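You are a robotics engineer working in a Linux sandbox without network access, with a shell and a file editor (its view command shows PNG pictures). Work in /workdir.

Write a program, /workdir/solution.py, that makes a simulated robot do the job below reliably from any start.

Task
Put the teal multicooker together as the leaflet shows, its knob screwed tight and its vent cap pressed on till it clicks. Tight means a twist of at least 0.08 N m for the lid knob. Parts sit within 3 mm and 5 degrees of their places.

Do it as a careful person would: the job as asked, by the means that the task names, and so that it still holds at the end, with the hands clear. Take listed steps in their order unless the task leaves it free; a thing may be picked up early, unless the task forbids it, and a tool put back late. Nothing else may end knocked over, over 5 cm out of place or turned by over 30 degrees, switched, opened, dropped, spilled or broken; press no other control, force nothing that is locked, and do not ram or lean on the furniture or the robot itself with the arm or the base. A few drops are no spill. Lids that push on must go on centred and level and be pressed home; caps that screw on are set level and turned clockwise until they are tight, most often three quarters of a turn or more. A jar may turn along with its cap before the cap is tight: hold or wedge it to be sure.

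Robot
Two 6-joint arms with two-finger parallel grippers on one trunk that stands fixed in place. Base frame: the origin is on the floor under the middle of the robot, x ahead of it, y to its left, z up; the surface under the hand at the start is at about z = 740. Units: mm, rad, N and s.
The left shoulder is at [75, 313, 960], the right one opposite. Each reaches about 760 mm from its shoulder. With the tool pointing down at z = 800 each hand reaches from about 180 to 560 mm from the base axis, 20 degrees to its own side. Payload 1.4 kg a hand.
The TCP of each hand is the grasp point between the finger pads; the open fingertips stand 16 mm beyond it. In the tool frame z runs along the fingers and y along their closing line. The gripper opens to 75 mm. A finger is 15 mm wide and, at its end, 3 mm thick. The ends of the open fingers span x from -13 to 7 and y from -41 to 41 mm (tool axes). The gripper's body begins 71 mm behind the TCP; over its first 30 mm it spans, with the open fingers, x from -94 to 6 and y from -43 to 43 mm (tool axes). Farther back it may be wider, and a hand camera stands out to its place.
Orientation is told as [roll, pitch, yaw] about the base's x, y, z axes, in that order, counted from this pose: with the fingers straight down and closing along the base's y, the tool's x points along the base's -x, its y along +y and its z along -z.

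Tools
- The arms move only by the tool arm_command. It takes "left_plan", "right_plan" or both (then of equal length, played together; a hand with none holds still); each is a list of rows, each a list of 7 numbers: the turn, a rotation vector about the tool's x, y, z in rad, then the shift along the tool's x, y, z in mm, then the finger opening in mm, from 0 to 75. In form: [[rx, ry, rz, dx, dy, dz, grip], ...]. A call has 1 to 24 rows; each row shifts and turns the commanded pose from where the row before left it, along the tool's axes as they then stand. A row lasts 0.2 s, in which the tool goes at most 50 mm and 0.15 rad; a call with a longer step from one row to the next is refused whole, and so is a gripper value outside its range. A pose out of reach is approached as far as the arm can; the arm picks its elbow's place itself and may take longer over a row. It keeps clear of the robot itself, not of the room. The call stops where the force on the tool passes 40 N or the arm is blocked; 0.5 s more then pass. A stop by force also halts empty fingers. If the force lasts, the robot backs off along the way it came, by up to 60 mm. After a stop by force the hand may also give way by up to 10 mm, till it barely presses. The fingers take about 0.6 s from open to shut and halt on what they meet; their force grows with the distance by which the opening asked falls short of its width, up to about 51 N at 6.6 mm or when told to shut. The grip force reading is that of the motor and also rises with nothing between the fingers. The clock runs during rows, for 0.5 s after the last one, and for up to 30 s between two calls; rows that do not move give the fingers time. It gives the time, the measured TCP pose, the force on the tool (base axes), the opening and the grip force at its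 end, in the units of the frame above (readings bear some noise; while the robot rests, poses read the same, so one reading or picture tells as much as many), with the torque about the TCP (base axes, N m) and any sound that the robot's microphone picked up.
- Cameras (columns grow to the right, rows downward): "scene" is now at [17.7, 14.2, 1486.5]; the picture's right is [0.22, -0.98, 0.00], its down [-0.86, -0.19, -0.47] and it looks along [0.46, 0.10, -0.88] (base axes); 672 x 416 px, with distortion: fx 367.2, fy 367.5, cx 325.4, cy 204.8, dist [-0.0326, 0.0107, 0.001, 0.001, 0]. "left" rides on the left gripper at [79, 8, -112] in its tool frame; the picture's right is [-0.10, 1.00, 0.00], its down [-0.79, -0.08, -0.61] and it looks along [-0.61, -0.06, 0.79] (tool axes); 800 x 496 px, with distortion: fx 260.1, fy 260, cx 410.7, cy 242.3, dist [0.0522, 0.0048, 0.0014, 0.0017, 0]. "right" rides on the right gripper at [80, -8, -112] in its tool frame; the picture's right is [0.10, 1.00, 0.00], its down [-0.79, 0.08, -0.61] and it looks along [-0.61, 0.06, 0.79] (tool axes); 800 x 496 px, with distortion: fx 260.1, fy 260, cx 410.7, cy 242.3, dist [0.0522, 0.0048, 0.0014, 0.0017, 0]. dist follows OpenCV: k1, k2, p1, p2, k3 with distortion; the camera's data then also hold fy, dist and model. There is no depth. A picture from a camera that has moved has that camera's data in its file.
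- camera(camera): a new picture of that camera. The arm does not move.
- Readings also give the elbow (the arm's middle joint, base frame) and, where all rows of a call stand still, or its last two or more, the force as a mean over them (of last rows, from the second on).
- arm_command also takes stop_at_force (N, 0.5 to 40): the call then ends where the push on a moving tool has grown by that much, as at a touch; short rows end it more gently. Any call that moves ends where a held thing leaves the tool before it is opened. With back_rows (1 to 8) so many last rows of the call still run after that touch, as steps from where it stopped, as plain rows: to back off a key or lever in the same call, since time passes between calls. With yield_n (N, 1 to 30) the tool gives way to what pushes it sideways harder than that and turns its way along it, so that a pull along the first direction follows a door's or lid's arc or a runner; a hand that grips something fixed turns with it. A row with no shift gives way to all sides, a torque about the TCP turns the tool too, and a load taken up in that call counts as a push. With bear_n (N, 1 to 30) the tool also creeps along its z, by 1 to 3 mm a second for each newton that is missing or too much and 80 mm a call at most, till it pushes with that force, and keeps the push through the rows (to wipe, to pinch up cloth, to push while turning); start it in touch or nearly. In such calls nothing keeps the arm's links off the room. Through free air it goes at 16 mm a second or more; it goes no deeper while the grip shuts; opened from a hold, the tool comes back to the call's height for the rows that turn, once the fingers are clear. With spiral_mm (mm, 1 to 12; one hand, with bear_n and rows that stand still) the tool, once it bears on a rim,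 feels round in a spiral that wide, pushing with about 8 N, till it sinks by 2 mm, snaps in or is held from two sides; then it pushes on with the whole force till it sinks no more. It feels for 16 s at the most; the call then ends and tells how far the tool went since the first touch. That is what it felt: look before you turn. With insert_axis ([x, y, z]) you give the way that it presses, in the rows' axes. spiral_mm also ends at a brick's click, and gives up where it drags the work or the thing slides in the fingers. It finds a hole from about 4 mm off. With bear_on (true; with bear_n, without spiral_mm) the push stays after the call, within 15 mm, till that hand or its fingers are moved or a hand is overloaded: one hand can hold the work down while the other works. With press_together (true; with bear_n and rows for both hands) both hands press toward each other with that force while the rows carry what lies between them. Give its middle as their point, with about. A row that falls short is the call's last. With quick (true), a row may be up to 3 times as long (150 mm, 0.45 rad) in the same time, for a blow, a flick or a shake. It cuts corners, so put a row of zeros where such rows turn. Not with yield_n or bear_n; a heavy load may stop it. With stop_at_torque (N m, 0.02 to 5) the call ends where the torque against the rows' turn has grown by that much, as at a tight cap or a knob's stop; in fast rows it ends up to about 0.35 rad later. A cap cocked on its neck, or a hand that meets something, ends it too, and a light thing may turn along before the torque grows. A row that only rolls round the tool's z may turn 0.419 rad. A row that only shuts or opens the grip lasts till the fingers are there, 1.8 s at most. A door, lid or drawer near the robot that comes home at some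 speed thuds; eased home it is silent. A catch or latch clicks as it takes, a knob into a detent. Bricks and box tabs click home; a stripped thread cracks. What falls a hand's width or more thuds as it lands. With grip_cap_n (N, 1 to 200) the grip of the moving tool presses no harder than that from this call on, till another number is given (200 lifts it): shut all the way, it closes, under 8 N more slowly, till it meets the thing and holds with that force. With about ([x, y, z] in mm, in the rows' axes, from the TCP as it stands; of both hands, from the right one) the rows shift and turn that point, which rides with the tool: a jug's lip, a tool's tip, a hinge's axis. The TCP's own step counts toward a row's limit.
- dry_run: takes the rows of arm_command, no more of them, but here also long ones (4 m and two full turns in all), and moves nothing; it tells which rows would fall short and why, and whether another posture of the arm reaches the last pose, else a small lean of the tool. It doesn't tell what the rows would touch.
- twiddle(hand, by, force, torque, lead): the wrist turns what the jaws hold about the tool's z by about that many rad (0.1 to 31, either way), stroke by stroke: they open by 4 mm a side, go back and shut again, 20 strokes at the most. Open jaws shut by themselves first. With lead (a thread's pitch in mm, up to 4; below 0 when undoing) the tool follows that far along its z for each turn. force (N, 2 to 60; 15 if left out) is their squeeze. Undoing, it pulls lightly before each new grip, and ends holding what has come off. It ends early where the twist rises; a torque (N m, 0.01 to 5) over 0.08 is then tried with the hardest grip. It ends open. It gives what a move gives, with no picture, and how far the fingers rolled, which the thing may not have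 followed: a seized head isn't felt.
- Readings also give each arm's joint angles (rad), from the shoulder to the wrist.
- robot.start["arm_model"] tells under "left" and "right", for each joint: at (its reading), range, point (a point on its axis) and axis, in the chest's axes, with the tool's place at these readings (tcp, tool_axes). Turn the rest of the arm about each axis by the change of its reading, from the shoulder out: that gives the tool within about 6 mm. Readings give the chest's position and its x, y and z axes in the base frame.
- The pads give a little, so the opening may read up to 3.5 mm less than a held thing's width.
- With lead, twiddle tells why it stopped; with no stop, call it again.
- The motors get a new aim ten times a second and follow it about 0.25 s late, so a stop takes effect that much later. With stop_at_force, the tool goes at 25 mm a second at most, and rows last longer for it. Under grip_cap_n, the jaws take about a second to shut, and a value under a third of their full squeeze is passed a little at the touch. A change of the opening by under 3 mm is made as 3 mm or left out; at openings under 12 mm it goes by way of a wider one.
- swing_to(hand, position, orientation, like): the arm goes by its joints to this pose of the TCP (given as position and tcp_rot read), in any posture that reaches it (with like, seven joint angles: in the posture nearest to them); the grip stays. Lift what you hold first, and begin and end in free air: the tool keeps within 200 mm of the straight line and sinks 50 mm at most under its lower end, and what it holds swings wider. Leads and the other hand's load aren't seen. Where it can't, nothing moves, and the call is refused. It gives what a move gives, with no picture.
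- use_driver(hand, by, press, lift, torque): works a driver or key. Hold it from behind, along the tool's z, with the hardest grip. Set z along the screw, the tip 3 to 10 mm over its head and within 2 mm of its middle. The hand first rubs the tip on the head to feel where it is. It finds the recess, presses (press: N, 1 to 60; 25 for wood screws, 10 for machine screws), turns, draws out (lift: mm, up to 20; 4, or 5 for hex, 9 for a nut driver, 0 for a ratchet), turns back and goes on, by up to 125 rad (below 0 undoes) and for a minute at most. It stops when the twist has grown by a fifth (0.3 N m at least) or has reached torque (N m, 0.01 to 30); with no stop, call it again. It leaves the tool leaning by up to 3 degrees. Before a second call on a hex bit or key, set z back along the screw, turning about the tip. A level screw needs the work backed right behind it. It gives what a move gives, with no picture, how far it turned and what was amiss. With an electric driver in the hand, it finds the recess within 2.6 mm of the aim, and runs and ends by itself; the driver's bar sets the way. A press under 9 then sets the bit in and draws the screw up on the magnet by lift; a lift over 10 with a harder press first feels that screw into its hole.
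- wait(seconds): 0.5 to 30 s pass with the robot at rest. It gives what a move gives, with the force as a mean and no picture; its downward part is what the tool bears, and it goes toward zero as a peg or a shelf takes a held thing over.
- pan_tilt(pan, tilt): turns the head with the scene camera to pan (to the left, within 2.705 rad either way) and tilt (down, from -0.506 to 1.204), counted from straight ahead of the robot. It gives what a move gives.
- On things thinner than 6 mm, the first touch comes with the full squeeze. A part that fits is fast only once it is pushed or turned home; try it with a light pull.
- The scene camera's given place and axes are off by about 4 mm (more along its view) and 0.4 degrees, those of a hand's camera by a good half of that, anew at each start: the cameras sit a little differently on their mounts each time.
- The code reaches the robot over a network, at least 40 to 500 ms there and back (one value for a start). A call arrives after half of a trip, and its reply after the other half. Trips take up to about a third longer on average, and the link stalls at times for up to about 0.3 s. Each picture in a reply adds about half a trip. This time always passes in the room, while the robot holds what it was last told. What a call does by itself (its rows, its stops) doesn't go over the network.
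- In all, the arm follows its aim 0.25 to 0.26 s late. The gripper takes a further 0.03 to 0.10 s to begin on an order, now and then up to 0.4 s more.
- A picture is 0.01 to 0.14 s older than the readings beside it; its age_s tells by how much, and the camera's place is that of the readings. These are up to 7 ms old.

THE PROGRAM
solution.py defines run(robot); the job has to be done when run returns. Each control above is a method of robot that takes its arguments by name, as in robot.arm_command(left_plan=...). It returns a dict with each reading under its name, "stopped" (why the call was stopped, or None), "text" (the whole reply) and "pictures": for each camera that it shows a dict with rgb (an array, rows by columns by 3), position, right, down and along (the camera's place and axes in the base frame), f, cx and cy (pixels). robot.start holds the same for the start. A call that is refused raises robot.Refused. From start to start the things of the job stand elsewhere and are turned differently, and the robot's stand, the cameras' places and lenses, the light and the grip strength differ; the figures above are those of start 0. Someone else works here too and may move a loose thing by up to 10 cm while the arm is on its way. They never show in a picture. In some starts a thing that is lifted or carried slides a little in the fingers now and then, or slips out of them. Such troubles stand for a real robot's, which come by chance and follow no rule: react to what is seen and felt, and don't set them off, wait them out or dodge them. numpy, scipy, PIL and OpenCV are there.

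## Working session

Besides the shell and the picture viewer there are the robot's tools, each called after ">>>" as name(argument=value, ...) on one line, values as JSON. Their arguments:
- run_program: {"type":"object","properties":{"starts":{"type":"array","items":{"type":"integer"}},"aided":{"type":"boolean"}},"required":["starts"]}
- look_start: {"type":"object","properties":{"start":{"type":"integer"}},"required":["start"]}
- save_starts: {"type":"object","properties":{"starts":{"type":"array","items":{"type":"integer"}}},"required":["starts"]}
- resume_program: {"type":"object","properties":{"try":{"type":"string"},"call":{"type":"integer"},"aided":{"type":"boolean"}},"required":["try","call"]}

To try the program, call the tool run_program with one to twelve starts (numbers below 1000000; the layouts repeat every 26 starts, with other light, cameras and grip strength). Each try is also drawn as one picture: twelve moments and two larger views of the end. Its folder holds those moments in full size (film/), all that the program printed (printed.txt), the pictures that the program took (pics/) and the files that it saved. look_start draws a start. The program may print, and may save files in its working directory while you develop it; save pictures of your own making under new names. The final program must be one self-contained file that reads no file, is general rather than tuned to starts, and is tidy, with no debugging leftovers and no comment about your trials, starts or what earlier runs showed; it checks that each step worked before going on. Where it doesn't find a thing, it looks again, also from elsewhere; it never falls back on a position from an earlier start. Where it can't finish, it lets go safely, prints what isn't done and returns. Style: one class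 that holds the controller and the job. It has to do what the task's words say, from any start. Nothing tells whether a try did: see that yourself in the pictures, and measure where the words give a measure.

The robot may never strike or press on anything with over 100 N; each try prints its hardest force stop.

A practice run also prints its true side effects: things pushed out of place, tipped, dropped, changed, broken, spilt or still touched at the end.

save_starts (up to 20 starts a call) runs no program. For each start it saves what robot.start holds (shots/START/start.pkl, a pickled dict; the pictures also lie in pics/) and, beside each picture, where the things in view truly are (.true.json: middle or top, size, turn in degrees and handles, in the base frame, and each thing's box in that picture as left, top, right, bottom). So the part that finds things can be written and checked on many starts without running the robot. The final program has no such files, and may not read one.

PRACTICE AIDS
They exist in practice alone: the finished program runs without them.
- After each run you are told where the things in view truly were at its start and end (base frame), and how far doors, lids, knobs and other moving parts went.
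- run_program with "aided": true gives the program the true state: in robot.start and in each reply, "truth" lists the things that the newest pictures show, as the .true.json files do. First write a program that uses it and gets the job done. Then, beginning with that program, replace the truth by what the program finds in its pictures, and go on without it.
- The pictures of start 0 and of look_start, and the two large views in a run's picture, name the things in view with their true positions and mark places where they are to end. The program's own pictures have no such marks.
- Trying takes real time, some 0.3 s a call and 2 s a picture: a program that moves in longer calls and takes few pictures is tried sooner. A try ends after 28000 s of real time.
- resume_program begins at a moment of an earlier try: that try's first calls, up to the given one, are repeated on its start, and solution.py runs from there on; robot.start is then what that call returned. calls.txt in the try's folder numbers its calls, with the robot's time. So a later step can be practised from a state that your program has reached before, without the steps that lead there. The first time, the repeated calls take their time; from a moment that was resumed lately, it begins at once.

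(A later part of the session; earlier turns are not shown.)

View /workdir/v.png

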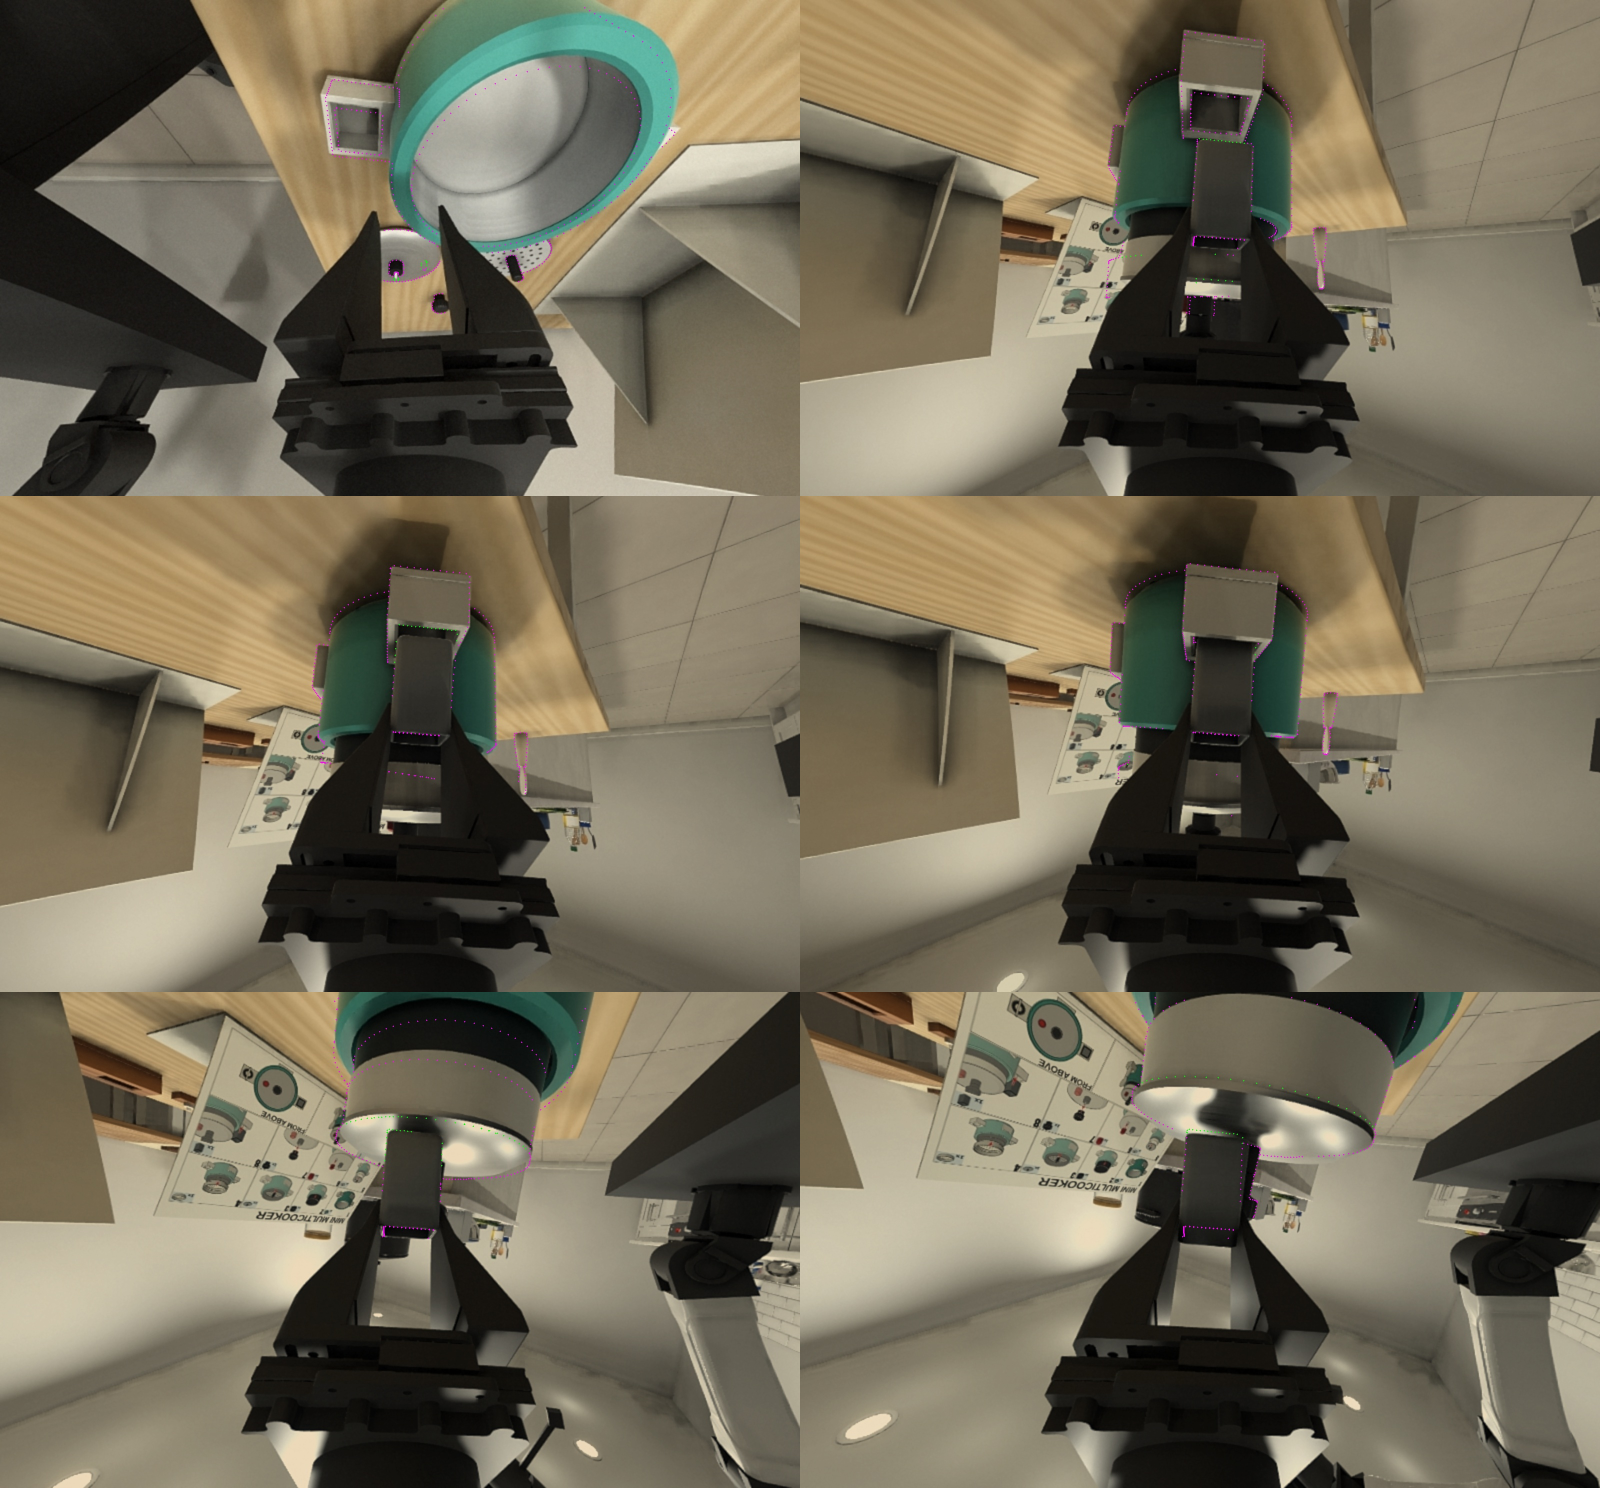

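```bash
cd /workdir; wc -l src/*.py dev/*.py; cat mk.sh; cat src/a_head.py
```

```text
   272 src/a_head.py
   517 src/b_see.py
   133 src/c_find.py
   252 src/d_plan.py
   115 src/e_move.py
   183 src/f_job.py
    23 dev/base.py
    63 dev/dbg.py
    15 dev/f1.py
    37 dev/f2.py
   169 dev/fit.py
    45 dev/lib.py
    40 dev/load.py
     7 dev/mos.py
    11 dev/p1.py
    28 dev/p2.py
    35 dev/p3.py
    45 dev/p4.py
    35 dev/p5.py
    22 dev/p6.py
    14 dev/p7.py
    27 dev/p8.py
    40 dev/p9.py
    27 dev/rec.py
    31 dev/s1.py
    11 dev/s2.py
    26 dev/s3.py
    16 dev/t1.py
    16 dev/t10.py
    18 dev/t11.py
    28 dev/t12.py
    13 dev/t13.py
    15 dev/t14.py
     9 dev/t15.py
    14 dev/t2.py
    47 dev/t3.py
    27 dev/t4.py
    47 dev/t5.py
    34 dev/t6.py
    18 dev/t7.py
    22 dev/t8.py
    32 dev/t9.py
  2579 total
#!/bin/bash
# usage: mk.sh [dev files...]  (no args: final program)
cd /workdir && cat src/[a-y]_*.py "$@" > solution.py && python3 -m py_compile solution.py && wc -l solution.py
"""Puts the mini multicooker together in the order of its leaflet.

Every part is a small solid model. The models are fitted to the edges in the
pictures, and one Kalman filter holds the parts' poses together with the errors
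of the arms and cameras, so the arms are calibrated as they work. Grasps and
paths are planned on the same models. Units are mm, rad and N; poses are 4 x 4
matrices, and a part's origin is the middle of its underside.
"""
import itertools
from collections import namedtuple
from types import SimpleNamespace

import cv2
import numpy as np
from scipy.spatial import ConvexHull
from scipy.spatial.transform import Rotation

HANDS = ("left", "right")
TABLE_Z = 740.0
DEG = np.pi / 180
UP = np.array([0.0, 0.0, 1.0])
FINGERS_DOWN = np.diag([-1.0, 1.0, -1.0])


# ------------------------------------------------------------------ poses

def turn(vector):
    """The matrix of a rotation vector, or of each in an array of them."""
    return Rotation.from_rotvec(np.nan_to_num(np.reshape(vector, (-1, 3)))).as_matrix().reshape(np.shape(vector) + (3,))


def turn_of(matrix):
    return Rotation.from_matrix(matrix).as_rotvec()


def frame(position=(0, 0, 0), axes=np.eye(3)):
    position, axes = np.asarray(position, float), np.asarray(axes, float)
    pose = np.zeros(np.broadcast_shapes(position.shape[:-1], axes.shape[:-2]) + (4, 4))
    pose[..., :3, :3], pose[..., :3, 3], pose[..., 3, 3] = axes, position, 1
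    return pose


def upright(position, yaw=0.0):
    return frame(position, turn(np.multiply.outer(yaw, UP)))


def invert(pose):
    return np.linalg.inv(pose)


def carry(pose, points):
    """Points (n x 3) taken through one pose or a stack of poses."""
    return np.asarray(points, float) @ np.swapaxes(pose[..., :3, :3], -1, -2) + pose[..., None, :3, 3]


def twist(six):
    return frame(six[:3], turn(six[3:]))


def twist_of(pose):
    return np.r_[pose[:3, 3], turn_of(pose[:3, :3])]


def shifted(pose, by):
    return frame(by) @ pose


def between(start, end, share):
    step = turn_of(start[:3, :3].T @ end[:3, :3])
    return frame(start[:3, 3] + share * (end[:3, 3] - start[:3, 3]), start[:3, :3] @ turn(share * step))


def along(corners, shares):
    """Points on the line through the corners (rows), from share 0 at the first to 1 at the last."""
    return np.array([np.interp(shares, np.linspace(0, 1, len(corners)), column) for column in corners.T]).T


def yaw_of(pose):
    return np.arctan2(pose[1, 0] - pose[0, 1], pose[0, 0] + pose[1, 1])


def tilt_of(pose):
    return np.arccos(np.clip(pose[2, 2], -1, 1))


def wrap(angle, period=2 * np.pi):
    return (angle + period / 2) % period - period / 2


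def norm(vectors):
    return np.linalg.norm(vectors, axis=-1)


# ----------------------------------------------------------------- solids

WOOD, TEAL, RED, BLACK, WHITE, STEEL, GREY, SHADE, ROBOT = range(9)
COLOURS = np.array([[217, 184, 128], [80, 145, 128], [160, 45, 30], [35, 34, 32], [205, 195, 175],
                    [170, 163, 150], [92, 84, 72], [108, 102, 94], [35, 34, 32]], float)


def lathe(*profile, x=0.0):
    """A turned solid about an upright axis; each (r, z, colour) starts a stretch of its profile."""
    return [("cone", x, *a[:2], *b[:2], a[2]) for a, b in zip(profile, profile[1:])]


def hull(corners, colour, lines=()):
    planes = np.unique(ConvexHull(corners).equations.round(6), axis=0)
    return [("hull", planes, colour, np.array(corners, float), list(lines))]


def prism(outline, x0, x1, colour):
    """A convex outline in (y, z), drawn out along x."""
    ends = [[(x, y, z) for y, z in outline] for x in (x0, x1)]
    lines = [(end[i - 1], end[i]) for end in ends for i in range(len(outline))]
    return hull(ends[0] + ends[1], colour, lines + (list(zip(*ends)) if len(outline) == 4 else []))


def box(x0, x1, y0, y1, z0, z1, colour):
    return prism([(y0, z0), (y1, z0), (y1, z1), (y0, z1)], x0, x1, colour)


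def solid(pieces):
    cones = np.array([p[1:] for p in pieces if p[0] == "cone"], float).reshape(-1, 6)
    hulls = [p[1:] for p in pieces if p[0] == "hull"]
    rings = np.unique(np.vstack([cones[:, :3], cones[:, [0, 3, 4]]]), axis=0)
    around = np.arange(24) * 15 * DEG
    corners = np.vstack([h[2] for h in hulls] + [
        np.c_[x + r * np.cos(around), r * np.sin(around), np.full(24, z)] for x, r, z in rings])
    middle = (corners.min(0) + corners.max(0)) / 2
    return SimpleNamespace(
        cones=cones, hulls=[h[:2] for h in hulls], rings=rings[rings[:, 1] > 0], corners=corners,
        lines=np.array([line for h in hulls for line in h[3]], float).reshape(-1, 2, 3),
        middle=middle, size=norm(corners - middle).max() + 1, height=corners[:, 2].max(),
        radius=norm(corners[:, :2]).max())


def first_hit(shape, eye, rays):
    """How far each unit ray from the eye runs till it meets the solid, and the colour there."""
    depth, colour = np.full(len(rays), np.inf), np.full(len(rays), WOOD)
    near = np.flatnonzero(norm(np.cross(rays, shape.middle - eye)) < shape.size)
    if not len(near):
        return depth, colour
    rays, found, colours = rays[near], [], []
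    with np.errstate(all="ignore"):
        x, r0, z0, r1, z1, paint = shape.cones.T
        dr, dz = r1 - r0, z1 - z0
        u, v, w = rays.T[:, :, None]
        lift = dz * r0 + dr * (eye[2] - z0)
        a = dz ** 2 * (u * u + v * v) - (dr * w) ** 2
        b = dz ** 2 * ((eye[0] - x) * u + eye[1] * v) - lift * dr * w
        c = dz ** 2 * ((eye[0] - x) ** 2 + eye[1] ** 2) - lift ** 2
        root = np.sqrt(np.where(dz == 0, 0, b * b - a * c))
        for t in ((-b - root) / a, (-b + root) / a):
            r, z = np.hypot(eye[0] - x + t * u, eye[1] + t * v), eye[2] + t * w
            share = np.where(dz == 0, (r - r0) / dr, (z - z0) / dz)
            found.append(np.where((share >= 0) & (share <= 1) & (t > 0), t, np.inf))
            colours.extend(paint)
        for planes, paint in shape.hulls:
            slope = rays @ planes[:, :3].T
            t = -(planes[:, :3] @ eye + planes[:, 3]) / slope
            enter, leave = np.where(slope < 0, t, 0).max(1), np.where(slope >= 0, t, np.inf).min(1)
            found.append(np.where((enter < leave) & (enter > 0), enter, np.inf)[:, None])
            colours.append(paint)
    found = np.hstack(found)
    depth[near], colour[near] = found.min(1), np.array(colours)[found.argmin(1)]
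    return depth, colour


def distance_to(shape, points):
    """Distance of points from the solid's surface."""
    x, r0, z0, r1, z1, _ = shape.cones.T
    r = np.hypot(points[..., :1] - x, points[..., 1:2]) - r0
    z = points[..., 2:] - z0
    share = np.clip((r * (r1 - r0) + z * (z1 - z0)) / ((r1 - r0) ** 2 + (z1 - z0) ** 2), 0, 1)
    gap = np.hypot(r - share * (r1 - r0), z - share * (z1 - z0)).min(-1, initial=np.inf)
    for planes, _ in shape.hulls:
        over = points @ planes[:, :3].T + planes[:, 3]
        gap = np.minimum(gap, norm(np.maximum(over, 0)) if len(planes) == 6 else over.max(-1))
    return gap


def outline_points(shape, eye, spacing):
    """Points, with their directions, on all that may show as an edge from the eye."""
    points, directions, lines = [], [], list(shape.lines)
    for x, r, z in shape.rings:
        count = int(np.clip(2 * np.pi * r / spacing, 10, 90))
        angle = np.arctan2(eye[1], eye[0] - x) + np.arange(count) * 2 * np.pi / count
        points.append(np.c_[x + r * np.cos(angle), r * np.sin(angle), np.full(count, z)])
        directions.append(np.c_[-np.sin(angle), np.cos(angle), np.zeros(count)])
    for x, r0, z0, r1, z1, _ in shape.cones:
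        if abs(z1 - z0) > max(4, abs(r1 - r0)):
            grazing = (r0 + (r1 - r0) * (eye[2] - z0) / (z1 - z0)) / np.hypot(eye[0] - x, eye[1])
            for side in (-1, 1) if abs(grazing) < 1 else ():
                angle = np.arctan2(eye[1], eye[0] - x) + side * np.arccos(grazing)
                lines.append(np.array([[x + r * np.cos(angle), r * np.sin(angle), z]
                                       for r, z in ((r0, z0), (r1, z1))]))
    for start, end in lines:
        length = norm(end - start)
        count = int(min(length / spacing + 0.7, 16))
        points.append(start + np.outer((np.arange(count) + 0.5) / max(count, 1), end - start))
        directions.append(np.tile((end - start) / length, (count, 1)))
    return np.vstack(points), np.vstack(directions)


HOLDER_X, HOLDER_TOP, VENT_X, VENT_TOP = 104.0, 60.0, 42.8, 28.5
BLADE = [(8.5, 74), (19, 91), (22.3, 101), (22, 111), (20, 123), (16, 130), (9, 134.3)]
LID = lathe((0, 0, STEEL), (61, 0, STEEL), (61, 7, STEEL), (69, 7, STEEL), (69, 9.5, STEEL), (42, 16, STEEL),
            (11, 18.3, BLACK), (11, 34, BLACK), (2.8, 34, STEEL), (2.8, 46, STEEL), (0, 46))
CAP = [(0, 0, RED), (10, 0, RED), (10, 16, RED), (8.5, 17.7, RED), (0, 17.7, RED)]
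CAPPED_LID = solid(LID + lathe(*[(r, z + 18, colour) for r, z, colour in CAP], x=VENT_X))
SHAPES = {
    "cooker": solid(
        lathe((80, 4, TEAL), (80, 102, TEAL), (77, 105, TEAL), (67, 105, STEEL), (67, 38, STEEL), (0, 38))
        + box(-125, -77, -21, 21, 30, HOLDER_TOP, WHITE) + box(77, 125, -21, 21, 30, HOLDER_TOP, WHITE)
        + box(-HOLDER_X - 16, -HOLDER_X + 16, -16, 16, HOLDER_TOP - 0.1, HOLDER_TOP + 0.1, SHADE)
        + lathe((14, HOLDER_TOP + 0.1, SHADE), (0, HOLDER_TOP + 0.1), x=HOLDER_X)
        + box(-27.5, 27.5, -85, -74, 22, 62, WHITE)),
    "pot": solid(lathe((0, 0, BLACK), (64, 0, BLACK), (65.5, 3, BLACK), (65.5, 85, BLACK), (62.2, 85, BLACK),
                       (62.2, 4, BLACK), (0, 4))),
    "rack": solid(lathe((0, 8, STEEL), (57.3, 8, STEEL), (57.3, 11.7, STEEL), (7.7, 11.7, BLACK),
                        (7.7, 49.5, BLACK), (0, 49.5))),
    "basket": solid(lathe((0, 0, WHITE), (56, 0, WHITE), (60, 17, WHITE), (67, 18, WHITE), (67, 46, WHITE),
                          (62.5, 46, WHITE), (62.5, 22, WHITE), (53, 4, WHITE), (0, 4))),
    "lid": solid(LID + lathe((4.3, 15, GREY), (4.3, VENT_TOP - 1, STEEL), (2.7, VENT_TOP, BLACK), (0, VENT_TOP), x=VENT_X)),
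    "cap": solid(lathe(*CAP)),
    "knob": solid(lathe((0, 0, BLACK), (11, 0, BLACK), (11, 16, BLACK), (16.7, 16, BLACK), (16.7, 26.3, BLACK),
                        (14.1, 30, BLACK), (0, 30))),
    "cup": solid(box(-14.8, 14.8, -14.8, 14.8, 0, 52, GREY) + box(-13, 13, -13, 13, 51.9, 52.1, BLACK)),
    "paddle": solid(lathe((0, 0, WHITE), (12.9, 0, WHITE), (12.9, 21, WHITE), (8.3, 74, WHITE), (0, 74))
                    + prism(BLADE + [(-y, z) for y, z in reversed(BLADE)], -1.7, 1.7, WHITE)),
}
# The turn after which a part looks the same again; 0 for a round one.
PERIODS = {"cooker": 360 * DEG, "lid": 360 * DEG, "cup": 90 * DEG, "paddle": 180 * DEG}

# The finger on the tool's +y side, with its pad at y = 0: sections (z, back edge, thickness), the solid
# between them, and the two edges of it that the hand camera sees.
SECTIONS = [(16.5, -8, 2.6), (-12, -28, 8.5), (-40, -60, 22), (-70, -92, 27)]
FINGER = solid([piece for pair in zip(SECTIONS, SECTIONS[1:]) for piece in hull(
    [(x, y, z) for z, back, thick in pair for x in (7.5, back) for y in (-0.3, thick)], ROBOT)])
FINGER_EDGES = [((6.5, 2.9, 12), (6.5, 7.1, -10)), ((-10.5, 0.4, 12), (-29.7, 0.4, -16))]
RAIL = solid(box(-92, 9, -62, 62, -95, -60, ROBOT))

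# How a part is held: the pads' middle at this distance from its axis and height, the width between the
# fingers, their opening around it, the hand's headings in the part's frame (degrees), and a surcharge.
Grip = namedtuple("Grip", "radius height width opening headings cost", defaults=(range(0, 360, 15), 0.0))
GRIPS = {
    "cooker": [Grip(73.5, 84, 13.5, 34)],
    "pot": [Grip(63.8, 79, 3.3, 22)],
    "rack": [Grip(0, 41, 15.4, 34)],
    "basket": [Grip(64.8, 35, 4.5, 22)],
    "lid": [Grip(0, 30, 22, 40)],
    "cap": [Grip(0, 13, 20, 38)],
    "knob": [Grip(0, 23, 33, 52)],
    "cup": [Grip(0, 44, 29.6, 46, (0, 90, 180, 270))],
    "paddle": [Grip(0, 112, 3.5, 26, (90, 270)), Grip(0, 106, 44.5, 62, (0, 180), 20.0)],
}
PAD = np.array([-1.0, 0.0, 9.0])
WEIGHTS = {"cooker": 9.0, "pot": 1.5, "rack": 0.5, "basket": 0.7, "lid": 1.0}

# The leaflet's steps in their order: the part that each goes on, its place there, and its height above
# that place where it meets the rim or pin that takes it.
SEATS = {
    "pot": ("cooker", (0, 0, 39.5), 65.5),
    "rack": ("pot", (0, 0, 4), 81),
    "basket": ("pot", (0, 0, 67), 18),
    "lid": ("basket", (0, 0, 39), 7),
    "cap": ("lid", (VENT_X, 0, 18), 10.5),
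    "knob": ("lid", (0, 0, 34), 12),
    "cup": ("cooker", (-HOLDER_X, 0, 33), 27),
    "paddle": ("cooker", (HOLDER_X, 0, 33), 27),
}
KNOB_HEIGHT = sum(SEATS[name][1][2] for name in ("pot", "basket", "lid", "knob"))
```

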